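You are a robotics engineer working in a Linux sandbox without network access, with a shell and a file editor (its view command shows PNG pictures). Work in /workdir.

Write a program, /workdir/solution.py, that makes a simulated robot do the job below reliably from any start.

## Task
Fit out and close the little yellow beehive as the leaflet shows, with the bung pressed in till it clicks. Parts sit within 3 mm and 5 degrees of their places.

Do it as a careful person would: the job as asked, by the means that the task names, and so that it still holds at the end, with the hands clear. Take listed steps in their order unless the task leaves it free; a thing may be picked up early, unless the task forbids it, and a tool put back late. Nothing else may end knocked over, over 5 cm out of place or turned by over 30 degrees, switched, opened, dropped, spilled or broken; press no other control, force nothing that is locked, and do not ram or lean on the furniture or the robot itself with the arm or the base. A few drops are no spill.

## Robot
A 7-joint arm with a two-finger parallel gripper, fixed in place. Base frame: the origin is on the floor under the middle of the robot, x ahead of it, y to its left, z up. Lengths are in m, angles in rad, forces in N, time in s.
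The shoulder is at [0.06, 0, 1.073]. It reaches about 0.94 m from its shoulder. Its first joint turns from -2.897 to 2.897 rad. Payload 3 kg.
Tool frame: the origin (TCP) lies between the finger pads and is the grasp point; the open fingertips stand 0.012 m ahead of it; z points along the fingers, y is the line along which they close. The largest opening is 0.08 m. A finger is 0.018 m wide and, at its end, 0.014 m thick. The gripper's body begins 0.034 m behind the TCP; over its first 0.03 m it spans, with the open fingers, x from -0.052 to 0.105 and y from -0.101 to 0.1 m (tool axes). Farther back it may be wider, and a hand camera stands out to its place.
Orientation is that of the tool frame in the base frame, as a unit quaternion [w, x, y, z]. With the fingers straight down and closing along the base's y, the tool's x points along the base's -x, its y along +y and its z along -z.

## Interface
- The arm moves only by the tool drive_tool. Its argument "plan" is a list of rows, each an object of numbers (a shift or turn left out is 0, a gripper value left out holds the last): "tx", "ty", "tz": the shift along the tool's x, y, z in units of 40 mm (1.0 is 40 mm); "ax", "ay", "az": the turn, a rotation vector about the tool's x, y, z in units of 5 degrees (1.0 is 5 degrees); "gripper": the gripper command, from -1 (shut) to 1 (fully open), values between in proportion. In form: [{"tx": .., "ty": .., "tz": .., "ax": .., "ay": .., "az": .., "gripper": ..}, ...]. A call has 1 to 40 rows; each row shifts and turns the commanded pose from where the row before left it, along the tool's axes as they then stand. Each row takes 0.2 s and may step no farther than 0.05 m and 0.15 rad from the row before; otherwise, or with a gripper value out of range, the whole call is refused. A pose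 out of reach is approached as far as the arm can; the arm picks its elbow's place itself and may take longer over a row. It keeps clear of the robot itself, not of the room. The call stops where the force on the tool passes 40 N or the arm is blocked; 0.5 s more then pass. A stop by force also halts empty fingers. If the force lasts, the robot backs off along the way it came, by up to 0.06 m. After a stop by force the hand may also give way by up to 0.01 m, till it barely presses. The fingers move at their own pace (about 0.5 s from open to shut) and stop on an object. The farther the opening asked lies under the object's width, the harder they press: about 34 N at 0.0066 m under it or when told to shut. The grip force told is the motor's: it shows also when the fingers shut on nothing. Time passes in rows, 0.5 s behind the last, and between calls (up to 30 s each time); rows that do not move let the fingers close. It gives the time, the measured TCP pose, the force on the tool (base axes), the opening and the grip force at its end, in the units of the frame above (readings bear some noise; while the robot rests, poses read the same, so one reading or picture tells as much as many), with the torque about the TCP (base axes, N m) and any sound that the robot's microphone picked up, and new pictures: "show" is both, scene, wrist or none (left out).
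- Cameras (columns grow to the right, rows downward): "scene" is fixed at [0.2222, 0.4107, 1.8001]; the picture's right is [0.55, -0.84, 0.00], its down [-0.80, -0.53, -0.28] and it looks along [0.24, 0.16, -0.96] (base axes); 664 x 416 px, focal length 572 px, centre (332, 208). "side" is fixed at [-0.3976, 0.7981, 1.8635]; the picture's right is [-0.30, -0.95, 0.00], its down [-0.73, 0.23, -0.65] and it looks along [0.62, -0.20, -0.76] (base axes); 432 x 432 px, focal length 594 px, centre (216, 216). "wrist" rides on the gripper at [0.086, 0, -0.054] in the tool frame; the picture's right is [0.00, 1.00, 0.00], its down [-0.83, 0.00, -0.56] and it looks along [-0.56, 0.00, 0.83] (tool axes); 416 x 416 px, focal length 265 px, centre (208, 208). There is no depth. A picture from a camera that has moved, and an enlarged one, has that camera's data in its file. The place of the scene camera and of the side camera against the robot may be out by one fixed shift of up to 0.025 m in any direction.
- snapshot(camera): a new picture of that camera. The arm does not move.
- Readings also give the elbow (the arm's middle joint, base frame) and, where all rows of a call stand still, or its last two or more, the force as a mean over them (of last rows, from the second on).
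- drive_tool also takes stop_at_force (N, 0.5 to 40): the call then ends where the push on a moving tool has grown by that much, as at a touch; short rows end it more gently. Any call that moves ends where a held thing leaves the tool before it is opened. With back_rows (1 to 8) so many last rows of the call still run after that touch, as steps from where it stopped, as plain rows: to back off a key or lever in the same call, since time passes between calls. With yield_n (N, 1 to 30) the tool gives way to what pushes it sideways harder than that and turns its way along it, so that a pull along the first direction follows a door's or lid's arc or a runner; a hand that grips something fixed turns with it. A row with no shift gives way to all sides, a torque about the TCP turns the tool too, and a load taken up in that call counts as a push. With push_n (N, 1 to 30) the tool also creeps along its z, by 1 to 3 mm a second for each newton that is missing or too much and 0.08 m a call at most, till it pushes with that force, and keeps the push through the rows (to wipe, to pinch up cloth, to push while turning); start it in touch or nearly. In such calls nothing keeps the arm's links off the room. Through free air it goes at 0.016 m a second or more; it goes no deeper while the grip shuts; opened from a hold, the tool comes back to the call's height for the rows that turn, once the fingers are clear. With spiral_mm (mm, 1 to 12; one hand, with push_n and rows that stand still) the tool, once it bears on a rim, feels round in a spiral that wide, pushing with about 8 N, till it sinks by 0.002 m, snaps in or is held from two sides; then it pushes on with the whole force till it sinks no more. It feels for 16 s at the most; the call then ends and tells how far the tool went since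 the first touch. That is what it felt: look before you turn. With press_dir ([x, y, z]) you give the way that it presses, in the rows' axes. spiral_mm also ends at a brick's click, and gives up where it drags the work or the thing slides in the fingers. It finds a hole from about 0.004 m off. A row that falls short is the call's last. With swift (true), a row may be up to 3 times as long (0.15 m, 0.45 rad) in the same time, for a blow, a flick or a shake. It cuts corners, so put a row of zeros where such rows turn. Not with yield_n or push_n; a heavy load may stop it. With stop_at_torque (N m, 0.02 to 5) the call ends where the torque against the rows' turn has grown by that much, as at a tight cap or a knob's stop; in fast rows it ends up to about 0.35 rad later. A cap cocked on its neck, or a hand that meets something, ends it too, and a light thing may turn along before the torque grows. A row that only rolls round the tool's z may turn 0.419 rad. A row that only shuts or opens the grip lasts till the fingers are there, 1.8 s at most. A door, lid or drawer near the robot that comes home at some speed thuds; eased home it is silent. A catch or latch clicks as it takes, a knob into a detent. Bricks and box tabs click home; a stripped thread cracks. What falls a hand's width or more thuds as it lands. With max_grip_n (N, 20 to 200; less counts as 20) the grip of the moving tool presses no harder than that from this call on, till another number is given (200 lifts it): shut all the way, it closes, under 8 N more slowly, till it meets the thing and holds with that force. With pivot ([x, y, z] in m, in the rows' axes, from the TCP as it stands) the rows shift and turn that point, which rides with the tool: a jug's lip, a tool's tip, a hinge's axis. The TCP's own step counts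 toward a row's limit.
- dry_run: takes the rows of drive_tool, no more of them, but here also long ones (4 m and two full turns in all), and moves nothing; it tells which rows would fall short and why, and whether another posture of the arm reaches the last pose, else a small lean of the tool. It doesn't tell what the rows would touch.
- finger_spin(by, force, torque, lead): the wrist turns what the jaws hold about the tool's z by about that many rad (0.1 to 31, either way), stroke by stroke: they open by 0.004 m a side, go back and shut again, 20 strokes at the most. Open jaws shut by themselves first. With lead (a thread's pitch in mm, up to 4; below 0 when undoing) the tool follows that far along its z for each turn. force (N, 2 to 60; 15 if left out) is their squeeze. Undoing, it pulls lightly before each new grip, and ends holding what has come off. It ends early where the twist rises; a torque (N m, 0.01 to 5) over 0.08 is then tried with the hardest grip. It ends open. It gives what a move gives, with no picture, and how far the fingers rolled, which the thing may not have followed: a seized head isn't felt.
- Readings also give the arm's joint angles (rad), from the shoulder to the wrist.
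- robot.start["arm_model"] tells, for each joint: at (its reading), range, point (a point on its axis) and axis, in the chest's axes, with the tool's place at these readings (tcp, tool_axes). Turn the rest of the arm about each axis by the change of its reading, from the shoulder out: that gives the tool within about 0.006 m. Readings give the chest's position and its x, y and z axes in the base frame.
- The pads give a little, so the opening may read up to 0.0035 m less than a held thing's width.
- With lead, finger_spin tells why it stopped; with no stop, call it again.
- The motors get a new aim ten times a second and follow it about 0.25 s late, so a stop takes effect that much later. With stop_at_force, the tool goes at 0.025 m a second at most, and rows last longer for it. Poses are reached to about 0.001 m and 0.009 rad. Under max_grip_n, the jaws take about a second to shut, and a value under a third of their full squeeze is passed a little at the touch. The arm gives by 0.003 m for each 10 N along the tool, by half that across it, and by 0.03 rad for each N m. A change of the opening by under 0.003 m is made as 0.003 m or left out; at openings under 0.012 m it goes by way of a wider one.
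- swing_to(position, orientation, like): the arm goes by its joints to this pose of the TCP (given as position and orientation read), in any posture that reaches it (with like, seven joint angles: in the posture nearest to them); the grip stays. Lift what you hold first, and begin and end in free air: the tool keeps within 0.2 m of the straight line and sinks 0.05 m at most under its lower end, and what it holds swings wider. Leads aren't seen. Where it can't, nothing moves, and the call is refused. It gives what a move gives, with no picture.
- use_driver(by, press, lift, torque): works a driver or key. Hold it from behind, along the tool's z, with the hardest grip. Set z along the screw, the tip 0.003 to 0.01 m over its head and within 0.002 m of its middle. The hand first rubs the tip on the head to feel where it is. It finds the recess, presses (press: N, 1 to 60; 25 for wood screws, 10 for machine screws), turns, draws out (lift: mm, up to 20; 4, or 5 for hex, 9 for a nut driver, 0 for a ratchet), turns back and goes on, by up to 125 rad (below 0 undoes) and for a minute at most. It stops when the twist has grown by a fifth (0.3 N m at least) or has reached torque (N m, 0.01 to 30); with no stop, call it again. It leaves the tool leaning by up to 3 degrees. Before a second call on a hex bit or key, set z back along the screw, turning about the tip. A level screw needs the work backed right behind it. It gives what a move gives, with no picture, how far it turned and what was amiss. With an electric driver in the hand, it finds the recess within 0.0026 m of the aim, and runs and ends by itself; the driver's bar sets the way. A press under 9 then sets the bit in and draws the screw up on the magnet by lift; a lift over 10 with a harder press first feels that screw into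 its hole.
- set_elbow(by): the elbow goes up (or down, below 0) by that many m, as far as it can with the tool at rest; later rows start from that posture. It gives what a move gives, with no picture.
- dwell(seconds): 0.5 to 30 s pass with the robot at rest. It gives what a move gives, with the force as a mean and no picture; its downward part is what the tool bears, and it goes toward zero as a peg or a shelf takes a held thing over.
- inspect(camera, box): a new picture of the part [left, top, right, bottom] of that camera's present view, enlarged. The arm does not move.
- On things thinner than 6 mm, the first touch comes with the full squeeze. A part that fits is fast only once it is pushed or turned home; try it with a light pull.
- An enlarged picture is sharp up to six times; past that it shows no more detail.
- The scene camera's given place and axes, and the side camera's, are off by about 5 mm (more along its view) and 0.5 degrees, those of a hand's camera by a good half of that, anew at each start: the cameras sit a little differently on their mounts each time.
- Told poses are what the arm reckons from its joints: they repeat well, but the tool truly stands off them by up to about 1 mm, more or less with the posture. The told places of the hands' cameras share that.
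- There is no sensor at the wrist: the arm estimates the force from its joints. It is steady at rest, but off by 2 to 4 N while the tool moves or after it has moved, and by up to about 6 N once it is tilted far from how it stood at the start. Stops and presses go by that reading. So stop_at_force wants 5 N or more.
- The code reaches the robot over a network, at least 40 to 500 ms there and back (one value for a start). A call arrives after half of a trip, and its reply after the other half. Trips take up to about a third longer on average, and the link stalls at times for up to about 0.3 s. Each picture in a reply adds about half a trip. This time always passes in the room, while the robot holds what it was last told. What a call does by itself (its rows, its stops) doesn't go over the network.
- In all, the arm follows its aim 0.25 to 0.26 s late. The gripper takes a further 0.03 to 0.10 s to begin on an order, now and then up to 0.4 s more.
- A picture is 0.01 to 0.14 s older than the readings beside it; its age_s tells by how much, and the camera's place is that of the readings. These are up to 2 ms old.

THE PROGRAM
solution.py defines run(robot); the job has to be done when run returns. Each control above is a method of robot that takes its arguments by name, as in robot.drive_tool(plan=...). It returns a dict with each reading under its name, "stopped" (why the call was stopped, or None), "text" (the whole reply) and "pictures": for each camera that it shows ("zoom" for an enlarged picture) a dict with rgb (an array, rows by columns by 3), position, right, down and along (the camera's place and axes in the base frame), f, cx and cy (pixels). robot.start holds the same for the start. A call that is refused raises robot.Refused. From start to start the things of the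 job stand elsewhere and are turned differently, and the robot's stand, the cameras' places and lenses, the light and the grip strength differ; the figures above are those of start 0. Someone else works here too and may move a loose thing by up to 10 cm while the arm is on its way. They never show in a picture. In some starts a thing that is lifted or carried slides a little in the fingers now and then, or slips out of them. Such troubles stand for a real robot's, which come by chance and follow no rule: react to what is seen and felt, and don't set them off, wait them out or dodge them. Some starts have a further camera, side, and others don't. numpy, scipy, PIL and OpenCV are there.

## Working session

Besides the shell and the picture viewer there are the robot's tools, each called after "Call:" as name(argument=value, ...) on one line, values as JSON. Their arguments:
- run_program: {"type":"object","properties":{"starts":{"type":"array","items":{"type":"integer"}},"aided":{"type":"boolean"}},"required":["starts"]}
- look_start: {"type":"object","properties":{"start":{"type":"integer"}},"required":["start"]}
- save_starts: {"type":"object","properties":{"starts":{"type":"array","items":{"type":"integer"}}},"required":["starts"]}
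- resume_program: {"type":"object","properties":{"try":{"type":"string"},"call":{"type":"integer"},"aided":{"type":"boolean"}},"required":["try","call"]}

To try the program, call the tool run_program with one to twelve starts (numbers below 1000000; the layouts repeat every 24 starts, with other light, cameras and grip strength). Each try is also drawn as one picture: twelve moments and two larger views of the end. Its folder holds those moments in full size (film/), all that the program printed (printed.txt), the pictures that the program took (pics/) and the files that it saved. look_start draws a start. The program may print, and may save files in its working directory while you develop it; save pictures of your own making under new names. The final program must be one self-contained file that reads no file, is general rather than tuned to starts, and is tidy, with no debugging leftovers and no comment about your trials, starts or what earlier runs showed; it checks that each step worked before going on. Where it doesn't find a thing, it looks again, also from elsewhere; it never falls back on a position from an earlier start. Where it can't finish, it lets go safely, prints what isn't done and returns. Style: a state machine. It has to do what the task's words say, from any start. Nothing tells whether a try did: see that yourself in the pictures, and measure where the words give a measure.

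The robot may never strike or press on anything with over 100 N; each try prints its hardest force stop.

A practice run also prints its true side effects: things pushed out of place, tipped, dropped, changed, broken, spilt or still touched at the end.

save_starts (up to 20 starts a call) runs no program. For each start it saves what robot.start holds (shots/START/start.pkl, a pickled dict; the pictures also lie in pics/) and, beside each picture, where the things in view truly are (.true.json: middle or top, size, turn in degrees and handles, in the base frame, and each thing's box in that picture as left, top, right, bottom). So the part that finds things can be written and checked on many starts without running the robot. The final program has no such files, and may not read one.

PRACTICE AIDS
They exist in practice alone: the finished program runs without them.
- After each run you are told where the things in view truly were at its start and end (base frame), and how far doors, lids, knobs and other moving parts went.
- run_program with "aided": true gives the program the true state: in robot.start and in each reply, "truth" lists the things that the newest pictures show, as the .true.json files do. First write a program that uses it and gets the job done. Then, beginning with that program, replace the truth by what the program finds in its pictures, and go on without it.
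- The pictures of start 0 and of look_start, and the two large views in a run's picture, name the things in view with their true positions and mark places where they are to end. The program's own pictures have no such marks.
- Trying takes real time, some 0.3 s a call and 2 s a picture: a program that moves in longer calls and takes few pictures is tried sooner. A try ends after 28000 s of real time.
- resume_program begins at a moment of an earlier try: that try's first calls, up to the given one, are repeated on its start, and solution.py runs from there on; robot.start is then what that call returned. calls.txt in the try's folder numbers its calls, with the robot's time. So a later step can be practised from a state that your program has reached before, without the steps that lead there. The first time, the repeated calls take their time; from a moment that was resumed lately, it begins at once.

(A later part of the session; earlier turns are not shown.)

View /tmp/a.png

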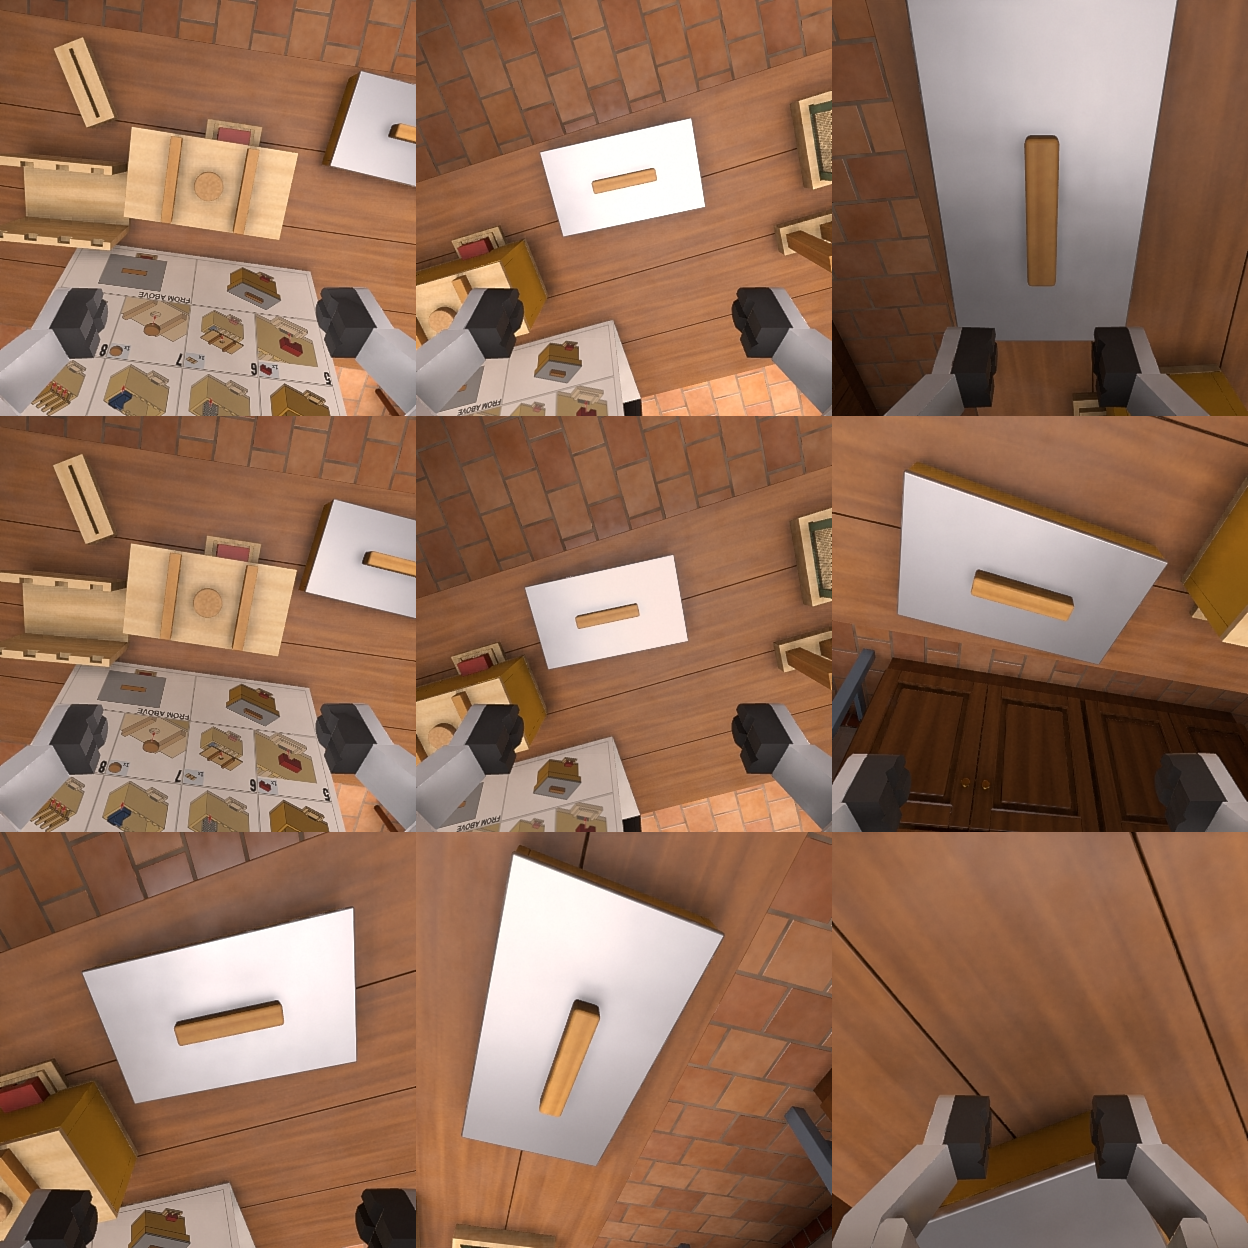

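```bash
cd /workdir/dev; for r in 019_start27 019_start31 020_start1 020_start32 020_start28; do echo $r; awk '/== CHOOSE entrance/{f=1} /== CHOOSE crown/{f=0} f' ../runs/$r/log.txt | grep "plan\|mouth\|down\|held\|HELD\|follow hive\|CHECK e" | grep -v "==" | sed 's/  */ /g; s/-0\. /0 /g; s/ 0\. / 0 /g' | cut -c1-100 | tail -14; done
```

```text
019_start27
[296] plan 0.653 [0 -5.2 23.9] tilt 32 aside 0.000 
[318] held 0.884 [ 0.1 0 0.1 -0.1 0.2 0 ]
[318] follow hive body 0.958 [-0.1 -0.3 -0.1 0 0 0 ] seen 0.503
[327] mouth [ 0.4 -0.3 8.2 -0.5 -0.2 0 ]
[328] down False [ 0.1 -0.5 2.4 -0.5 -0.2 0 ] [-0.8 0 0.5]
[330] held 0.000 [ 0.1 0 0.1 -0.1 0.2 0 ]
[334] held 0.911 [-0.1 0.1 -0.1 -0.2 0.2 -0.1]
[334] follow hive body 0.932 [ 0.4 0 -0.1 0 0. 0 ] seen 0.507
[340] mouth [ 0.2 -0.5 7.8 -0.5 -0.3 0 ]
[341] down False [ 0.1 0.3 -0.3 -0.5 -0.3 0 ] [-0.6 -0.3 -0.2]
[347] follow hive body 0.916 [-0.5 0.3 0.1 0 0 0 ] seen 0.687
[347] CHECK entrance block 0.957 [ 0.6 0.1 0 0 -0.1 0 ] rival 0.957 [ 0.6 0 0.1 -0.1 -0.4 -0.2] tell
019_start31
[270] plan 0.553 [0 -5.2 23.9] tilt 32 aside 0.000 
[291] held 0.964 [ 0.1 0 -0.2 -0.1 0 0 ]
[291] follow hive body 0.976 [ 0.6 -0.3 0.3 0 0. -0.1] seen 0.469
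[297] mouth [ 0.3 -0.3 7.9 -0.3 -0.2 0.4]
[298] down False [ 0.1 -0.2 3. -0.2 -0.1 0.4] [-1.1 -0.1 2. ]
[300] held 0.000 [ 0.1 0 -0.2 -0.1 0 0 ]
[304] held 0.932 [ 0.3 0 0 -0.2 -0.1 0 ]
[304] follow hive body 0.971 [ 0 0.3 -0.1 0 0. 0 ] seen 0.466
[312] mouth [ 0.4 -0.1 7.7 -0.3 -0.2 0.4]
[313] down False [-0.2 -0.2 0.1 -0.3 -0.2 0.4] [-1.1 -0.1 2. ]
[319] follow hive body 0.917 [-0.2 0.2 0.3 0 0. 0.1] seen 0.687
[319] CHECK entrance block 0.926 [-0.4 -0.4 0 0 0 0.2] rival 0.649 [-0.3 -0.3 0.7 1.1 0.1 0.1] telli
020_start1
[292] plan 4.299 [ 0 -12.4 27.6] tilt 24 entry [ 0 0 0 0. 0 0.] drop 0.000
[318] held 0.885 [-0.1 0 -0.2 -0.1 0 0 ]
[318] follow hive body 0.971 [-0.2 -0.8 0.1 0 0 0 ] seen 0.364
[319] mouth False [-0.3 1.9 89.5 -0.2 -0.1 0.2]
[319] down False [-0.3 1.9 89.5 -0.2 -0.1 0.2] [ 0.2 -0.4 3. ]
[321] held 0.816 [0 0 -0.5 -0.1 0 0 ]
[325] held 0.922 [ 0.1 0 -0.6 0 0.2 0 ]
[325] follow hive body 0.915 [-0.2 0.3 -0.1 0 0 0 ] seen 0.405
[334] mouth True [ 0.1 -0.2 9. 0 0.1 0.3]
[335] down False [-0.1 -0.1 0.3 0 0.1 0.2] [-0.5 -0.6 2. ]
[341] follow hive body 0.941 [ 0.3 0.2 0.2 -0.1 0 0 ] seen 0.764
[341] CHECK entrance block 0.887 [0 -0.3 0 0 0. -0.4] rival 0.816 [-0.4 0 0.6 1.4 0.6 -0.1]
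020_start32
[295] plan 2.438 [-18.4 0 21.6] tilt 24 entry [ 0 0 0 0 0 0.] drop 0.000 STAGING [275. -75. -1. 0 0.
[318] held 0.911 [-0.1 -0.1 -0.4 -0.1 0 -0.1]
[327] mouth True [ 0.3 0.5 10.3 0 -0.3 0.1]
[328] down False [ 0.1 -0.1 2.9 0.1 -0.2 0.1] [-0.5 0.4 -0.9]
[337] plan 0.515 [0 -5.2 23.9] tilt 32 entry [ 0 0 0 0. 0 0.] drop 0.000
[359] held 0.850 [-0.4 -0.1 -0.3 0.2 0 0.1]
[359] follow hive body 0.970 [-0.2 -0.4 0 0 0. 0 ] seen 0.461
[364] mouth True [-0.3 -0.1 8.2 0 0.3 0 ]
[365] down False [ 0.4 -0.2 0.4 -0.1 0.2 -0.1] [-2.5 1.7 2.3]
[371] follow hive body 0.914 [ 0.1 0.7 0 0 0 0.1] seen 0.689
[371] CHECK entrance block 0.910 [ 0.2 -0.4 0 0 -0.1 0.1] rival 0.944 [-0.3 0.6 -2. 0.3 0 0. ]
020_start28
[402] mouth True [ 0.9 -0.6 8.4 -0.3 -0.2 0.5]
[403] down False [ 0.8 -0.6 6.7 -0.3 -0.2 0.5] [ 0.6 -0.4 1.2]
[405] held 0.000 [0 0.1 0 0.3 -1.9 -0.1]
[409] held 0.775 [ 0 0. 0.2 0.2 -1.9 -0.1]
[409] follow hive body 0.963 [-0.1 0.3 -0.2 0.1 0 0 ] seen 0.400
[410] mouth False [-0.5 1.1 90.3 -0.3 -0.2 0.5]
[410] down False [-0.5 1.1 90.3 -0.3 -0.2 0.5] [0.6 0.7 0.9]
[412] held 0.836 [-0.6 0 -0.3 0.2 0.6 -0.1]
[416] held 0.834 [-0.4 0.2 -0.6 0 0.8 -0.1]
[416] follow hive body 0.907 [ 0.3 0 0.5 0 0 0 ] seen 0.389
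[421] mouth True [ 0.2 0.6 7.7 -0.3 -0.2 0.4]
[422] down False [ 0.2 0.7 1. -0.3 -0.1 0.4] [ 1.5 2.1 -0.2]
[428] follow hive body 0.950 [-0.1 -0.2 -0.1 -0.1 0 0 ] seen 0.767
[428] CHECK entrance block 0.954 [-0.2 0.3 0 -0.1 0 0. ] rival 0.955 [-0.6 -0.2 0.8 -0.6 0.7 0.2]
```

```bash
cd /workdir; wc -l src/* dev/*.py; cat src/00_header* src/10_geometry* src/20_shapes*
```

```text
    15 src/00_header.py
   163 src/10_geometry.py
   146 src/20_shapes.py
   323 src/30_vision.py
   122 src/35_lost.py
   224 src/40_arm.py
   210 src/50_bench.py
   233 src/60_steps.py
   494 src/70_machine.py
    67 dev/base.py
    23 dev/data.py
    75 dev/dimfit.py
    23 dev/dims.py
    22 dev/e1.py
    36 dev/e2.py
    46 dev/e3.py
    34 dev/e4.py
    28 dev/e5.py
    23 dev/e6.py
     9 dev/ed.py
    28 dev/ev.py
    41 dev/hook.py
    19 dev/load.py
    10 dev/mont.py
     8 dev/moved.py
    46 dev/rec.py
    10 dev/series.py
    28 dev/slides.py
    31 dev/t_cal.py
    22 dev/t_dims2.py
     6 dev/t_dims3.py
    27 dev/t_find.py
    11 dev/t_held.py
    36 dev/t_plan.py
    15 dev/t_track.py
    17 dev/t_why.py
    12 dev/t_x.py
    21 dev/tools.py
     9 dev/truths.py
     8 dev/v.py
  2721 total
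"""Fit out and close the little yellow beehive."""

import itertools
from collections import Counter
from dataclasses import dataclass, replace
from enum import Enum
from functools import lru_cache

import cv2
import numpy as np
from scipy import fft, ndimage
from scipy.optimize import least_squares
from scipy.spatial import ConvexHull
from scipy.spatial.transform import Rotation

MM = 1e-3
DEG = np.pi / 180


# ----------------------------------------------------------------------------
# Poses (4 x 4 matrices) and boxes ([low corner, high corner])
# ----------------------------------------------------------------------------

def first(pair):
    return pair[0]


def second(pair):
    return pair[1]


def pose(rotation=None, position=(0, 0, 0)):
    T = np.eye(4)
    if rotation is not None:
        T[:3, :3] = rotation
    T[:3, 3] = position
    return T


def shift(x=0.0, y=0.0, z=0.0):
    return pose(None, (x, y, z))


def turn(x=0.0, y=0.0, z=0.0):
    return pose(Rotation.from_rotvec([x, y, z]).as_matrix())


def upright(position, yaw):
    return shift(*position) @ turn(z=yaw)


def inverse(T):
    return np.linalg.inv(T)


def apply(T, points):
    return np.asarray(points) @ T[:3, :3].T + T[:3, 3]


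def yaw_of(T):
    return np.arctan2(T[1, 0], T[0, 0])


def lean_of(T):
    return np.arccos(np.clip(T[2, 2], -1, 1))


def unit(vector):
    return vector / np.linalg.norm(vector)


def rotvec(R):
    return Rotation.from_matrix(R).as_rotvec()


def wrap(angle, period=2 * np.pi):
    return (angle + period / 2) % period - period / 2


def at_mm(*place):
    return shift(*np.array(place) * MM)


def nudged(T, axes, change):
    """T after a shift and a turn (six numbers) along and about the frame `axes`."""
    return axes @ shift(*change[:3]) @ turn(*change[3:]) @ inverse(axes) @ T


def offset(T, reference):
    """Shift and turn (six numbers) of T in the frame `reference`."""
    relative = inverse(reference) @ T
    return np.r_[relative[:3, 3], rotvec(relative[:3, :3])]


def angle_between(A, B):
    return np.linalg.norm(offset(A, B)[3:])


def between(A, B, share):
    """The pose that share of the way from A to B."""
    rotation = turn(*share * rotvec(A[:3, :3].T @ B[:3, :3]))[:3, :3]
    return pose(A[:3, :3] @ rotation, A[:3, 3] + share * (B[:3, 3] - A[:3, 3]))


def raised(T, by):
    return shift(z=by) @ T


def plumb(T):
    """The frame T turned about its y till its z points as straight down as it can; as it is if its y is steep."""
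    across = T[:3, 1]
    down = unit(across[2] * across - [0, 0, 1]) if abs(across[2]) < 0.7 else T[:3, 2]
    return pose(np.c_[np.cross(across, down), across, down], T[:3, 3])


def boxes_mm(*spans):
    """Boxes from rows of (x0, x1, y0, y1, z0, z1) in mm."""
    spans = np.sort(np.array(spans, float).reshape(-1, 3, 2), axis=2)
    return spans.transpose(0, 2, 1) * MM


def entering(starts, rays, boxes):
    """After how many of its lengths each ray meets the first of the boxes (infinite if it meets none)."""
    rays = np.where(np.abs(rays) < 1e-9, 1e-9, rays)[..., None, :]
    low = (boxes[:, 0] + 2e-5 - starts[..., None, :]) / rays
    high = (boxes[:, 1] - 2e-5 - starts[..., None, :]) / rays
    enter, leave = np.minimum(low, high).max(-1), np.maximum(low, high).min(-1)
    return np.where((enter < leave) & (leave > 0), enter, np.inf).min(-1)


def cast(starts, rays, solids):
    """The same for a list of (pose, boxes)."""
    return np.min([entering(apply(inverse(T), starts), rays @ T[:3, :3], boxes) for T, boxes in solids], axis=0)


def hidden(points, eye, boxes):
    """Which points have one of the boxes between them and the eye."""
    return entering(points, eye - points, boxes) < 1


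def lowest(T, boxes):
    middles, halves = apply(T, boxes.mean(1)), (boxes[:, 1] - boxes[:, 0]) / 2
    return (middles[:, 2] - halves @ np.abs(T[2, :3])).min()


class Obstacles:
    """A list of (pose, boxes), laid out for measuring the room that is left beside them."""

    def __init__(self, solids):
        self.axes = np.concatenate([np.tile(T[:3, :3].T, (len(boxes), 1, 1)) for T, boxes in solids])
        self.middles = np.concatenate([apply(T, boxes.mean(1)) for T, boxes in solids])
        self.halves = np.concatenate([boxes[:, 1] - boxes[:, 0] for _, boxes in solids]) / 2

    def clearance(self, T, boxes):
        """The least distance of boxes at T from them, by separating axes (below 0: they overlap)."""
        theirs, middles = self.axes @ T[:3, :3], (self.middles - T[:3, 3]) @ T[:3, :3]
        ours = np.broadcast_to(np.eye(3), theirs.shape)
        axes = np.hstack([ours, theirs, np.cross(ours[:, :, None], theirs[:, None]).reshape(-1, 9, 3)])
        length = np.linalg.norm(axes, axis=2, keepdims=True)
        axes = np.where(length > 1e-3, axes / np.maximum(length, 1e-3), (1, 0, 0))
        apart = (np.abs(axes @ boxes.mean(1).T - axes @ middles[..., None])
                 - np.abs(axes) @ (boxes[:, 1] - boxes[:, 0]).T / 2
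                 - np.abs(axes @ theirs.transpose(0, 2, 1)) @ self.halves[..., None])
        return apart.max(1).min()

    def distance(self, points):
        """The least distance of the points from them."""
        local = (points - self.middles[:, None]) @ self.axes.transpose(0, 2, 1)
        return np.linalg.norm(np.maximum(np.abs(local) - self.halves[:, None], 0), axis=2).min()


def distance(points, T, boxes):
    """Distance of each point from a set of boxes."""
    local = apply(inverse(T), points)[:, None]
    outside = np.maximum(np.maximum(boxes[None, :, 0] - local, local - boxes[None, :, 1]), 0)
    return np.linalg.norm(outside, axis=2).min(1)


# ----------------------------------------------------------------------------
# The kit. Each shape has its origin under its middle, z up; measures are in mm.
# ----------------------------------------------------------------------------

class Shape:
    """A body made of boxes, with points along its edges and the coloured face it is found by.

    rings: round edges as (radius, height). face: a level face as (colour, height, outline),
    the outline being a radius or a list of (x0, x1, y0, y1). hull: its boxes for collisions.
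    blind: boxes that hide edges and have none. symmetry: how often it looks alike in a full turn.
    """

    def __init__(self, spans, face=None, rings=(), hull=None, blind=(), step=3.0, least=1, symmetry=2):
        self.boxes = boxes_mm(*spans, *blind)
        self.hull = self.boxes if hull is None else boxes_mm(*hull)
        self.face, self.symmetry = face, symmetry
        self.low, self.high = self.hull[:, 0].min(0), self.hull[:, 1].max(0)
        self.middle = (self.low + self.high) / 2
        self.radius = np.linalg.norm(self.high - self.low) / 2
        edges = list(self._box_edges(boxes_mm(*spans), step * MM, least))
        for radius, height in rings:
            angle = np.arange(0, 2 * np.pi, step / 2 / radius)
            c, s, zero = np.cos(angle), np.sin(angle), np.zeros_like(angle)
            level = np.c_[zero, zero, zero + (1 if height == max(h for _, h in rings) else -1)]
            edges.append((np.c_[radius * c, radius * s, zero + height] * MM, np.c_[-s, c, zero],
                          np.stack([level, np.c_[c, s, zero]], axis=1)))
        self.points, self.tangents, self.faces = (np.concatenate(part) for part in zip(*edges))

    def corners(self, T, margin=0.0):
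        return apply(T, list(itertools.product(*zip(self.low - margin, self.high + margin))))

    def alike(self, T):
        """The poses in which it looks as it does at T."""
        return [T @ turn(z=2 * np.pi * k / self.symmetry) for k in range(self.symmetry)]

    def skin(self):
        """Points spread over its hull, each with its outward normal scaled by the area that it stands for."""
        points, areas, axes = [], [], np.eye(3)
        for box, along, side in itertools.product(self.hull, range(3), (0, 1)):
            size = box[1] - box[0]
            counts = np.where(axes[along], 1, np.ceil(size * 5 / self.radius)).astype(int)
            shares = (np.indices(counts).reshape(3, -1).T + 0.5) / counts
            shares[:, along] = side
            points.append(box[0] + shares * size)
            areas.append(np.tile((2 * side - 1) * axes[along] * size.prod() / size[along] / len(shares), (len(shares), 1)))
        points, areas = np.vstack(points), np.vstack(areas)
        outside = distance(points + MM * np.sign(areas), np.eye(4), self.hull) > 0
        return points[outside], areas[outside]

    def _box_edges(self, boxes, step, least):
        """Points along the outer edges of the boxes, with their directions and the normals of their two faces."""
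        axes = np.eye(3)
        for box, along, i, j in itertools.product(boxes, range(3), (0, 1), (0, 1)):
            u, v = (along + 1) % 3, (along + 2) % 3
            count = max(least, int((box[1, along] - box[0, along]) / step))
            share = np.outer((np.arange(count) + 0.5) / count, axes[along]) + i * axes[u] + j * axes[v]
            points = box[0] + share * (box[1] - box[0])
            filled = 0
            for du, dv in itertools.product((-5e-5, 5e-5), repeat=2):
                probe = (points + du * axes[u] + dv * axes[v])[:, None]
                filled += ((probe > self.boxes[:, 0]) & (probe < self.boxes[:, 1])).all(2).any(1)
            keep = filled == 1
            faces = [(2 * i - 1) * axes[u], (2 * j - 1) * axes[v]]
            yield points[keep], np.tile(axes[along], (keep.sum(), 1)), np.tile(faces, (keep.sum(), 1, 1))


def nearest_turn(poses, T):
    return min(poses, key=lambda P: angle_between(P, T))


def strayed(shape, A, B):
    """How far the shape's corners move from one pose to the other."""
    return np.linalg.norm(shape.corners(A) - shape.corners(B), axis=1).max()


NOTCH_X = (22, -12, -46, -80)       # frame notches along the hive
SLOT_X = 46                         # excluder slot
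CRADLE = (-30, -73)                 # the entrance block's place on the landing board
RACK_X = (-70.5, -23.5, 23.5, 70.5)  # frame notches along the frame holder


def notched_walls(half_length, floor, notches, half_width):
    """The two long walls of the hive or the frame holder, with notches for the frames' lugs."""
    cuts = sorted(x + side * half_width for x in notches for side in (-1, 1))
    ends = [-half_length] + cuts + [half_length]
    spans = []
    for s in (-1, 1):
        spans.append((-half_length, half_length, s * 56, s * 60, floor, 100))
        for k, (a, b) in enumerate(zip(ends, ends[1:])):
            spans.append((a, b, s * 48.2, s * 56, floor, 91 if k % 2 else 100))
    return spans


def hive_shape():
    walls = notched_walls(109, 10, NOTCH_X, 8.8)
    spans = [span for span in walls if not (span[0] > 0 and span[1] == 109)]
    x = CRADLE[0]
    for s in (-1, 1):
        spans += [(NOTCH_X[0] + 8.8, SLOT_X - 3.2, s * 48.2, s * 56, 10, 100),
                  (SLOT_X - 3.2, SLOT_X + 3.2, s * 52, s * 56, 10, 100),
                  (SLOT_X + 3.2, 109, s * 48.2, s * 56, 10, 100),
                  (s * 97.3, s * 109, -48.2, 48.2, 10, 100),
                  (x + s * 26.2, x + s * 32.4, -89.6, -60, 10, 16)]
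    spans += [(-109, 109, -60, 60, 0, 10), (x - 45, x + 45, -96, -60, 0, 10),
              (x - 26.2, x + 26.2, -89.6, -86, 10, 13)]
    rim = [(-109, 109, 48, 60), (-109, 109, -60, -48), (-109, -97, -60, 60), (97, 109, -60, 60)]
    return Shape(spans, ("yellow", 100, rim),
                 hull=[(*wall, 0, 100) for wall in rim] + [(x - 45, x + 45, -96, -60, 0, 16), (-97, 97, -48, 48, 0, 10)],
                 symmetry=1)


def rack_shape(filled):
    """The frame holder with the top bars of the frames that hang at these places."""
    walls = [(-90, 90, 48, 60), (-90, 90, -60, -48)]
    bars = [(x - 8, x + 8, -55, 55) for x in filled]
    spans = notched_walls(90, 8, [x for x in RACK_X if x not in filled], 8.8) + [(-90, 90, -60, 60, 0, 8)]
    return Shape(spans + [(*bar, 91, 99) for bar in bars], ("pale", 100, walls + bars),
                 hull=[(*wall, 0, 100) for wall in walls] + [(-90, 90, -48, 48, 0, 8)],
                 blind=[(x - 6, x + 6, -44, 44, 15, 92) for x in filled])


HIVE = hive_shape()
EMPTY_STAND = Shape([(-24, 24, -60, 60, 0, 22)], ("pale", 22, [(-24, 24, -60, 60)]))
FULL_STAND = Shape([(-24, 24, -60, 60, 0, 22)], ("white", 93, [(-2, 2, -51, 51)]), hull=[(-24, 24, -60, 60, 0, 22)],
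                   blind=[(-6, 6, -52, 52, 22, 93)])
EXCLUDER = Shape([(-2.25, 2.25, -50.8, 50.8, 0, 88)], ("white", 88, [(-2, 2, -51, 51)]), step=5.0, least=14)
FEEDER = Shape([(-18.4, 18.4, -43.1, 43.1, 0, 3), (-17, 17, -5.95, 5.95, 3, 88),
                *[(s * 18.4, s * 20.3, -43.6, 43.6, 0, 66.3) for s in (-1, 1)],
                *[(-18.9, 18.9, s * 43.1, s * 45, 0, 66.3) for s in (-1, 1)]],
               ("blue", 55, [(-21, 21, -45, 45)]), hull=[(-21, 21, -45.5, 45.5, 0, 67), (-18, 18, -6, 6, 67, 88)])
FRAME = Shape([(-8.1, 8.1, -54.9, 54.9, 76, 83.9), (-5.9, 5.9, -43.8, 43.8, 0, 76)], ("pale", 84, [(-8, 8, -55, 55)]), least=14)
BLOCK = Shape([(-24.6, -7.2, -11.6, 11.6, 0, 22), (7.2, 24.6, -11.6, 11.6, 0, 22), (-7.2, 7.2, -11.6, 11.6, 9, 22)],
              ("red", 18, [(-25, 25, -12, 12)]), hull=[(-25, 25, -12, 12, 0, 22)], step=1.5)
BOARD = Shape([(-109, 109, -60, 60, 0, 6), (-55.8, -42.4, -56, 56, 6, 20), (42.4, 55.8, -56, 56, 6, 20)],
              ("pale", 6, [(-109, 109, -60, 60)]), rings=[(13.5, 6.05)])
BUNG = Shape([], ("tan", 17, 18.5), rings=[(18.6, 17), (18.8, 6.3), (13.2, 0)], symmetry=24,
             hull=[(-18.5, 18.5, -9, 9, 0, 17.5), (-9, 9, -18.5, 18.5, 0, 17.5)],
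             blind=[(-17, 17, -7, 7, 6.4, 16.9), (-7, 7, -17, 17, 6.4, 16.9), (-13, 13, -13, 13, 6.4, 16.9),
                    (-9, 9, -9, 9, 0.1, 6.4)])
ROOF = Shape([(-119.5, 119.5, -70.5, 70.5, 0, 36.5), (-49.2, 49.2, -9.8, 9.8, 36.5, 57)],
             ("white", 36, [(-120, 120, -71, 71)]), hull=[(-120.5, 120.5, -71.5, 71.5, 0, 37), (-50, 50, -10, 10, 37, 57)])
TABLE = Shape([(-3000, 3000, -3000, 3000, -100, 0)], step=1000)
LEAFLET = Shape([(-210, 210, 0, 1, 0, 297)], step=6.0, symmetry=1)
LEAFLET_LEAN = turn(x=-27 * DEG)
```

```bash
cd /workdir; cat src/30_vision*
```

```text
# ----------------------------------------------------------------------------
# Seeing: colour finds a thing roughly, its edges give the exact pose
# ----------------------------------------------------------------------------

# For each colour, the mix of red, green and blue in which it stands out from the table.
COLOURS = {"yellow": (0, 1, -1), "pale": (0, 0.6, 0), "tan": (0, 1, 0), "white": (0, 0, 0.5),
           "blue": (-1, 0, 0.8), "red": (1, -1.4, 0)}

# How freely a fit may shift and turn a thing (standard deviations).
MM_DEG = np.array([MM] * 3 + [DEG] * 3)
ON_TABLE = MM_DEG * [5, 5, 0.5, 0.1, 0.1, 5]
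ANYWHERE = MM_DEG * [30, 30, 30, 1, 1, 5]
IN_FINGERS = MM_DEG * [0.4, 0.3, 0.8, 0.7, 0.4, 0.3]

GAMMA = 2.2     # a blurred edge keeps its place only in linear light


def sample(image, pixels):
    pixels = (pixels - 0.5).astype(np.float32)
    return cv2.remap(image, pixels[..., 0], pixels[..., 1], cv2.INTER_LINEAR, borderMode=cv2.BORDER_REPLICATE)


class View:
    """One picture with its camera. `cover` lists (pose, boxes) of what is known to block the view."""

    def __init__(self, picture, mount=np.eye(4), cover=()):
        axes = np.array([picture["right"], picture["down"], picture["along"]], float).T
        self.told = pose(Rotation.from_matrix(axes).as_matrix(), picture["position"])
        self.camera = self.told @ mount
        self.f = picture["f"]
        self.centre = np.array([picture["cx"], picture["cy"]])
        self.light = cv2.GaussianBlur(np.asarray(picture["rgb"], np.float32) ** GAMMA, (0, 0), 0.8)
        self.image = self.light ** (1 / GAMMA)
        self.size = np.array(self.image.shape[1::-1])
        self.cover = list(cover)
        gx, gy = (cv2.Sobel(self.image, cv2.CV_32F, *order) / 8 for order in ((1, 0), (0, 1)))
        xx, yy, xy = (gx * gx).sum(2), (gy * gy).sum(2), (gx * gy).sum(2)
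        slope = np.sqrt(xx + yy)
        self.grain = 1.0 + 1.5 * np.percentile(slope, 40)
        crest = slope > 0.75 * cv2.dilate(slope, np.ones((3, 3)))
        strength = crest * slope ** 2 / (slope ** 2 + (2 * self.grain) ** 2)
        self.edges = np.dstack([xx - yy, 2 * xy]) * (strength / (slope ** 2 + 1e-6))[..., None]

    @property
    def eye(self):
        return self.camera[:3, 3]

    def project(self, points):
        local = apply(inverse(self.camera), points)
        return self.centre + self.f * local[..., :2] / np.maximum(local[..., 2:], 1e-3)

    def shows(self, points, others=()):
        """Which points lie in the picture with nothing known before them."""
        pixels = self.project(points)
        seen = ((pixels > 4) & (pixels < self.size - 4)).all(1)
        for T, boxes in [*self.cover, *others]:
            if seen.any():
                back = inverse(T)
                seen[seen] = ~hidden(apply(back, points[seen]), apply(back, self.eye), boxes)
        return seen


class Outline:
    """The edges of a shape at a pose as one view should show them."""

    def __init__(self, shape, T, view, others=()):
        points = apply(T, shape.points)
        pixels = view.project(points)
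        directions = shape.tangents @ T[:3, :3].T
        along = (view.project(points + MM * directions) - pixels) / MM
        scale = view.f / np.linalg.norm(points - view.eye, axis=1)
        length = np.linalg.norm(along, axis=1)
        keep = view.shows(points, [(T, shape.boxes), *others]) & (length > 0.1 * scale)
        self.solid = T, shape.boxes
        on_top = (shape.faces @ T[2, :3]).max(1) > 0.55
        self.view, self.on_top, self.directions = view, on_top[keep], directions[keep]
        self.points, self.pixels, self.scale = points[keep], pixels[keep], scale[keep]
        self.tangents = along[keep] / length[keep, None]
        self.normals = self.tangents[:, ::-1] * [-1, 1]
        self.share_seen = keep[on_top].mean()

    def telling(self):
        """How much the top edges would move in the picture if the shape stood higher (0 to 1)."""
        moved = ((self.view.project(self.points + [0, 0, MM]) - self.pixels) * self.normals).sum(1) / (MM * self.scale)
        return self.share_seen * np.abs(moved[self.on_top]).mean() if self.on_top.any() else 0.0

    def measure(self, reach):
        """How far (pixels) the picture's edge lies from each point, within `reach` (m), and its weight."""
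        width = np.clip(reach * self.scale, 2.0, 30.0)[:, None]
        steps = np.arange(-np.ceil(width.max()) - 1.5, np.ceil(width.max()) + 1.6, 0.5)
        line = self.pixels[:, None] + steps[None, :, None] * self.normals[:, None]
        profile = sum(sample(self.view.light, line + k * self.tangents[:, None]) for k in (-2, 0, 2)) / 3
        slope, contrast = (np.linalg.norm(p[:, 4:] - p[:, :-4], axis=2) / 2 for p in (profile, profile ** (1 / GAMMA)))
        before, here, after = slope[:, :-2], slope[:, 1:-1], slope[:, 2:]
        contrast, steps = contrast[:, 1:-1], steps[3:-3]
        peaks = (here > before) & (here >= after) & (np.abs(steps) <= width) & (contrast > self.view.grain)
        merit = peaks * np.sqrt(contrast) * np.exp(-(steps / width) ** 2)
        best = np.arange(len(merit)), merit.argmax(1)
        curve = np.minimum(before[best] - 2 * here[best] + after[best], -1e-6)
        miss = steps[best[1]] + np.clip(0.25 * (before[best] - after[best]) / curve, -0.25, 0.25)
        return miss, peaks[best] * np.minimum(contrast[best] / (4 * self.view.grain), 1)

    def equations(self, reach, axes):
        """Weighted linear equations for a small motion of the points in the frame `axes`."""
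        miss, weight = self.measure(reach)
        doubt = np.maximum(0.25 * reach * self.scale, 0.5)
        weight = np.sqrt(weight / (1 + (miss / doubt) ** 2) ** 2) / doubt * 0.25
        local = apply(inverse(self.view.camera), self.points)
        inward = -(self.normals * local[:, :2]).sum(1) / local[:, 2]
        pull = np.c_[self.normals, inward] * (self.view.f / local[:, 2:]) @ self.view.camera[:3, :3].T
        pull = pull @ axes[:3, :3]
        return np.c_[pull, np.cross(apply(inverse(axes), self.points), pull)] * weight[:, None], miss * weight

    def hits(self, within):
        """How clearly (0 to 1) the picture shows an edge this close to each point."""
        miss, weight = self.measure(1.3 * within)
        return (np.abs(miss) < np.maximum(within * self.scale, 0.9)) * np.minimum(2 * weight, 1)

    def outermost(self):
        """Which points stand against the background."""
        back, rays = inverse(self.solid[0]), self.points - self.view.eye
        aside = np.cross(self.directions, rays)
        aside *= 0.7 * MM / np.linalg.norm(aside, axis=1, keepdims=True)
        left, right = (hidden(apply(back, self.view.eye + 3 * (rays + s * aside)), apply(back, self.view.eye), self.solid[1])
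                       for s in (-1, 1))
        return ~(left & right)


def middle_axes(shape, T):
    return upright(apply(T, shape.middle), yaw_of(T))


def fit(shape, T, views, spread, reach=2 * MM, axes=None, others=()):
    """Pull the shape's edges onto the pictures'; `spread` says how freely it moves in `axes`."""
    axes = middle_axes(shape, T) if axes is None else axes
    start, change = T, np.zeros(6)
    for width in np.maximum(reach * np.array([1, 1, 0.7, 0.5, 0.35, 0.25, 0.25]), 0.5 * MM):
        normal, pull = np.diag(1 / spread ** 2), -change / spread ** 2
        for view in views:
            outline = Outline(shape, T, view, others)
            if len(outline.points):
                rows, miss = outline.equations(width, axes)
                normal, pull = normal + rows.T @ rows, pull + rows.T @ miss
        change = change + np.linalg.solve(normal, pull)
        T = nudged(start, axes, change)
    return T


def support(shape, T, views, others=()):
    """The share of the shape's top edges that the views show where they should be."""
    outlines = [Outline(shape, T, view, others) for view in views]
    shown = sum(o.share_seen * o.hits(0.6 * MM)[o.on_top].mean() for o in outlines if o.on_top.sum() >= 12)
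    return float(shown / max(sum(o.share_seen for o in outlines), 0.15))


def support_aloft(shape, T, views, others=(), within=0.4 * MM):
    """The same for a part in the air, of which all edges count, and most those against the background."""
    outlines = [o for o in (Outline(shape, T, view, others) for view in views) if len(o.points)]
    trust = [np.where(o.outermost(), 1, 0.4) for o in outlines]
    return float(sum(t @ o.hits(within) for t, o in zip(trust, outlines)) / max(sum(t.sum() for t in trust), 20))


def scan(shape, T, view, spans, axes=None, others=(), keep=3):
    """The best few poses on a grid round T; `spans` gives (half range, step) for each of six motions, or None."""
    axes = middle_axes(shape, T) if axes is None else axes
    outline = Outline(shape, T, view, others)
    if len(outline.points) < 12:
        return []
    pick = np.unique(np.linspace(0, len(outline.points) - 1, 160).astype(int))
    ranges = [np.arange(-round(s[0] / s[1]), round(s[0] / s[1]) + 1) * s[1] if s else np.zeros(1) for s in spans]
    coarse = max(s[1] for s in spans[:3] if s) * np.median(outline.scale)
    edges = cv2.GaussianBlur(view.edges, (0, 0), max(0.45 * coarse, 0.7))
    shifts = np.array(list(itertools.product(*ranges[:3])))
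    turns = np.array(list(itertools.product(*ranges[3:])))
    ends = [apply(inverse(axes), outline.points[pick] + k * outline.directions[pick]) for k in (0, MM)]
    scores = []
    for angles in turns:
        points, ahead = (apply(axes @ turn(*angles), end) for end in ends)
        along = view.project(ahead) - view.project(points)
        double = 2 * np.arctan2(along[:, 1], along[:, 0])
        pixels = view.project(points[None] + (shifts @ axes[:3, :3].T)[:, None])
        found = sample(edges, pixels) * ((pixels > 0) & (pixels < view.size)).all(2, keepdims=True)
        agree = -(found[..., 0] * np.cos(double) + found[..., 1] * np.sin(double))
        scores.append(np.maximum(agree, 0) @ np.where(outline.on_top[pick], 1.0, 0.5))
    scores = np.array(scores).reshape([len(r) for r in ranges[3:] + ranges[:3]])
    peaks = np.argwhere(scores == ndimage.maximum_filter(scores, 3, mode="nearest"))
    peaks = peaks[np.argsort(-scores[tuple(peaks.T)])[:keep]]
    return [nudged(T, axes, np.array([r[i] for r, i in zip(ranges, np.roll(peak, 3))])) for peak in peaks]


def track(shape, T, views, spans, spread=ON_TABLE, axes=None, others=()):
    """The best pose near T, and its support: by a scan, then by a finer one round the best of that."""
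    view = max(views, key=lambda v: Outline(shape, T, v, others).share_seen * np.sqrt(v.f))
    best = T, 0.0
    for keep in (3, 2):
        reach = max(s[1] for s in spans[:3] if s)
        for guess in scan(shape, best[0], view, spans, axes, others, keep):
            P = fit(shape, guess, views, spread, reach, axes, others)
            best = max(best, (P, support(shape, P, views, others)), key=lambda r: r[1])
        if not 0.3 < best[1] < 0.9:
            break
        spans = [s and (1.5 * s[1], s[1] / 2) for s in spans]
    return best


def track_held(shape, T, views, tool, others):
    """The pose of a part in the fingers near T, and its support. It has most likely stayed, or slid straight down."""
    axes, best, merit = plumb(tool), (T, 0.0), -1.0
    for ranges in (None, (0, 0, 10, 0, 0, 0), (9, 0, 9, 0, 12, 0)):
        for guess in [P for view in views for P in scan(shape, T, view, spans_for(shape, ranges, MM), axes, others)
                      ] if ranges else [T]:
            P = fit(shape, guess, views, IN_FINGERS, 1.2 * MM, axes, others)
            backing = support_aloft(shape, P, views, others)
            doubt = 0.05 * np.linalg.norm(offset(P @ inverse(T) @ axes, axes) / MM_DEG / [1.5, 1.5, 5, 3, 1.5, 3])
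            if backing - doubt > merit:
                best, merit = (P, backing), backing - doubt
        if merit > 0.85:
            break
    return best


def spans_for(shape, ranges, step=2 * MM):
    """Search spans from six half ranges in mm and degrees; turns are stepped to suit the shape's size."""
    steps = [step] * 3 + [1.3 * step / shape.radius] * 3
    spans = [(half, size) if half else None for half, size in zip(MM_DEG * ranges, steps)]
    return spans if shape.symmetry <= 2 else spans[:5] + [None]


def face_masks(outline, yaw, cell, half):
    """Weights for the means over a face and over a band round it."""
    grid = np.arange(-half, half + 1) * cell / MM
    x = grid[:, None] * np.cos(yaw) + grid[None] * np.sin(yaw)
    y = grid[None] * np.cos(yaw) - grid[:, None] * np.sin(yaw)
    if np.isscalar(outline):
        depth = np.hypot(x, y) - outline
    else:
        depth = np.min([np.max([x0 - x, x - x1, y0 - y, y - y1], axis=0) for x0, x1, y0, y1 in outline], axis=0)
    inside = np.clip(0.5 - depth * MM / cell, 0, 1)
    band = (depth > 2) & (depth < 11)
    return np.float32(inside / inside.sum()), np.float32(band / band.sum())


def spot(shape, view, floor, middle, radius, others=(), keep=4):
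    """Likely upright poses of the shape on the level `floor` within `radius` of `middle`, with scores."""
    colour, height, outline = shape.face
    cell = (3.5 if shape.radius > 0.08 else 2.5) * MM
    half = int(np.ceil((shape.radius + 12 * MM) / cell))
    count = fft.next_fast_len(2 * (int(radius / cell) + half), real=True)
    line = (np.arange(count) - count // 2) * cell
    x, y = np.meshgrid(middle[0] + line, middle[1] + line, indexing="ij")
    points = np.dstack([x, y, np.full_like(x, floor + height * MM)])
    coarse = points[1::3, 1::3]
    seen = view.shows(coarse.reshape(-1, 3), others).reshape(coarse.shape[:2])
    seen = cv2.resize(np.float32(seen), (count, count), interpolation=cv2.INTER_NEAREST) > 0
    if not seen.any():
        return []
    tone = sample(np.maximum(view.image @ np.float32(COLOURS[colour]), 0), view.project(points))
    tone = (tone - np.median(tone[seen])) * seen
    plain, squared = fft.rfft2(tone), fft.rfft2(tone ** 2)
    yaws = [0.0] if np.isscalar(outline) else np.arange(0, np.pi, min(10 * DEG, 8 * MM / shape.radius))
    best, best_yaw = np.full(x.shape, -np.inf), np.zeros(x.shape)
    for yaw in yaws:
        inside, band = (fft.rfft2(mask, x.shape).conj() for mask in face_masks(outline, yaw, cell, half))
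        a, b, power = (fft.irfft2(s, x.shape) for s in (plain * inside, plain * band, squared * (inside + band) / 2))
        score = (a - b) / 2 / np.sqrt(np.maximum(power - (a + b) ** 2 / 4, 0) + 8 ** 2)
        best_yaw[score > best] = yaw
        best = np.maximum(best, score)
    best, best_yaw = (np.roll(image, (half, half), (0, 1)) for image in (best, best_yaw))
    best[np.hypot(x - middle[0], y - middle[1]) > radius] = 0
    peaks = np.argwhere((best == ndimage.maximum_filter(best, 11)) & (best > 0.25))
    peaks = peaks[np.argsort(-best[tuple(peaks.T)])[:keep]]
    return [(upright((x[i, j], y[i, j], floor), best_yaw[i, j]), float(best[i, j])) for i, j in peaks]


def spot_leaflet(views, hive):
    """The pose behind the hive where a leaning sheet's outline best parts white from its ground, or None."""
    half_width, _, height = LEAFLET.high
    rim = np.array([(x * half_width, 0, 0, 0, 0, -1) for x in np.linspace(-1, 1, 15)]
                   + [(s * half_width, 0, z * height, s, 0, 0) for s in (-1, 1) for z in np.linspace(0.05, 0.95, 12)])
    places = apply(hive, list(itertools.product(np.arange(-0.2, 0.2, 0.005), np.arange(0.07, 0.35, 0.005), [0])))
    best, best_pose = 12.0, None
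    for yaw in np.arange(-16, 17, 2) * DEG:
        R, score = turn(z=yaw_of(hive) + yaw) @ LEAFLET_LEAN, 0
        for view in views:
            tone = view.image @ np.float32([-0.6, 0, 1])
            inner, outer = (view.project(places[:, None] + apply(R, rim[:, :3] + s * 6 * MM * rim[:, 3:]))
                            for s in (-1, 1))
            shown = ((inner > 0) & (inner < view.size) & (outer > 0) & (outer < view.size)).all(2)
            score = score + (shown * np.clip((sample(tone, inner) - sample(tone, outer)) / 25, -1, 1)).sum(1)
        if score.max() > best:
            best, best_pose = score.max(), shift(*places[score.argmax()]) @ R
    return best_pose


def spot_hive(view, floors, middle, radius):
    """The hive's pose and its support, on a table of unknown height."""
    guesses = [guess for floor in floors for guess in spot(HIVE, view, floor, middle, radius, keep=1)]
    if not guesses:
        return None, 0.0
    T = max(guesses, key=lambda guess: guess[1])[0]
    spans = spans_for(HIVE, (15, 15, 15, 0, 0, 5), 3 * MM)
    return max((track(HIVE, T @ turn(z=flip), [view], spans, ANYWHERE) for flip in (0, np.pi)), key=lambda r: r[1])


def calibrate(sightings):
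    """The hive's pose and the hand camera's true seat from (view, hive pose) pairs taken from several sides."""
    rim = shift(z=HIVE.high[2])
    first = upright(apply(sightings[0][1], rim[:3, 3]), yaw_of(sightings[0][1]))
    spread = np.r_[MM_DEG * [20, 20, 20, 0.05, 0.05, 5], MM_DEG * [2.5, 2.5, 2.5, 0.3, 0.3, 0.3]]
    noise = MM_DEG * [0.3, 0.3, 0.4, 0.1, 0.1, 0.05]

    def unpack(x):
        return nudged(first, first, (x * spread)[:6]), nudged(np.eye(4), np.eye(4), (x * spread)[6:])

    def misses(x):
        top, mount = unpack(x)
        return np.concatenate([x] + [offset(view.told @ mount @ inverse(view.camera) @ T @ rim, top) / noise
                                     for view, T in sightings])

    top, mount = unpack(least_squares(misses, np.zeros(12), loss="soft_l1", f_scale=2).x)
    return top @ inverse(rim), mount
```

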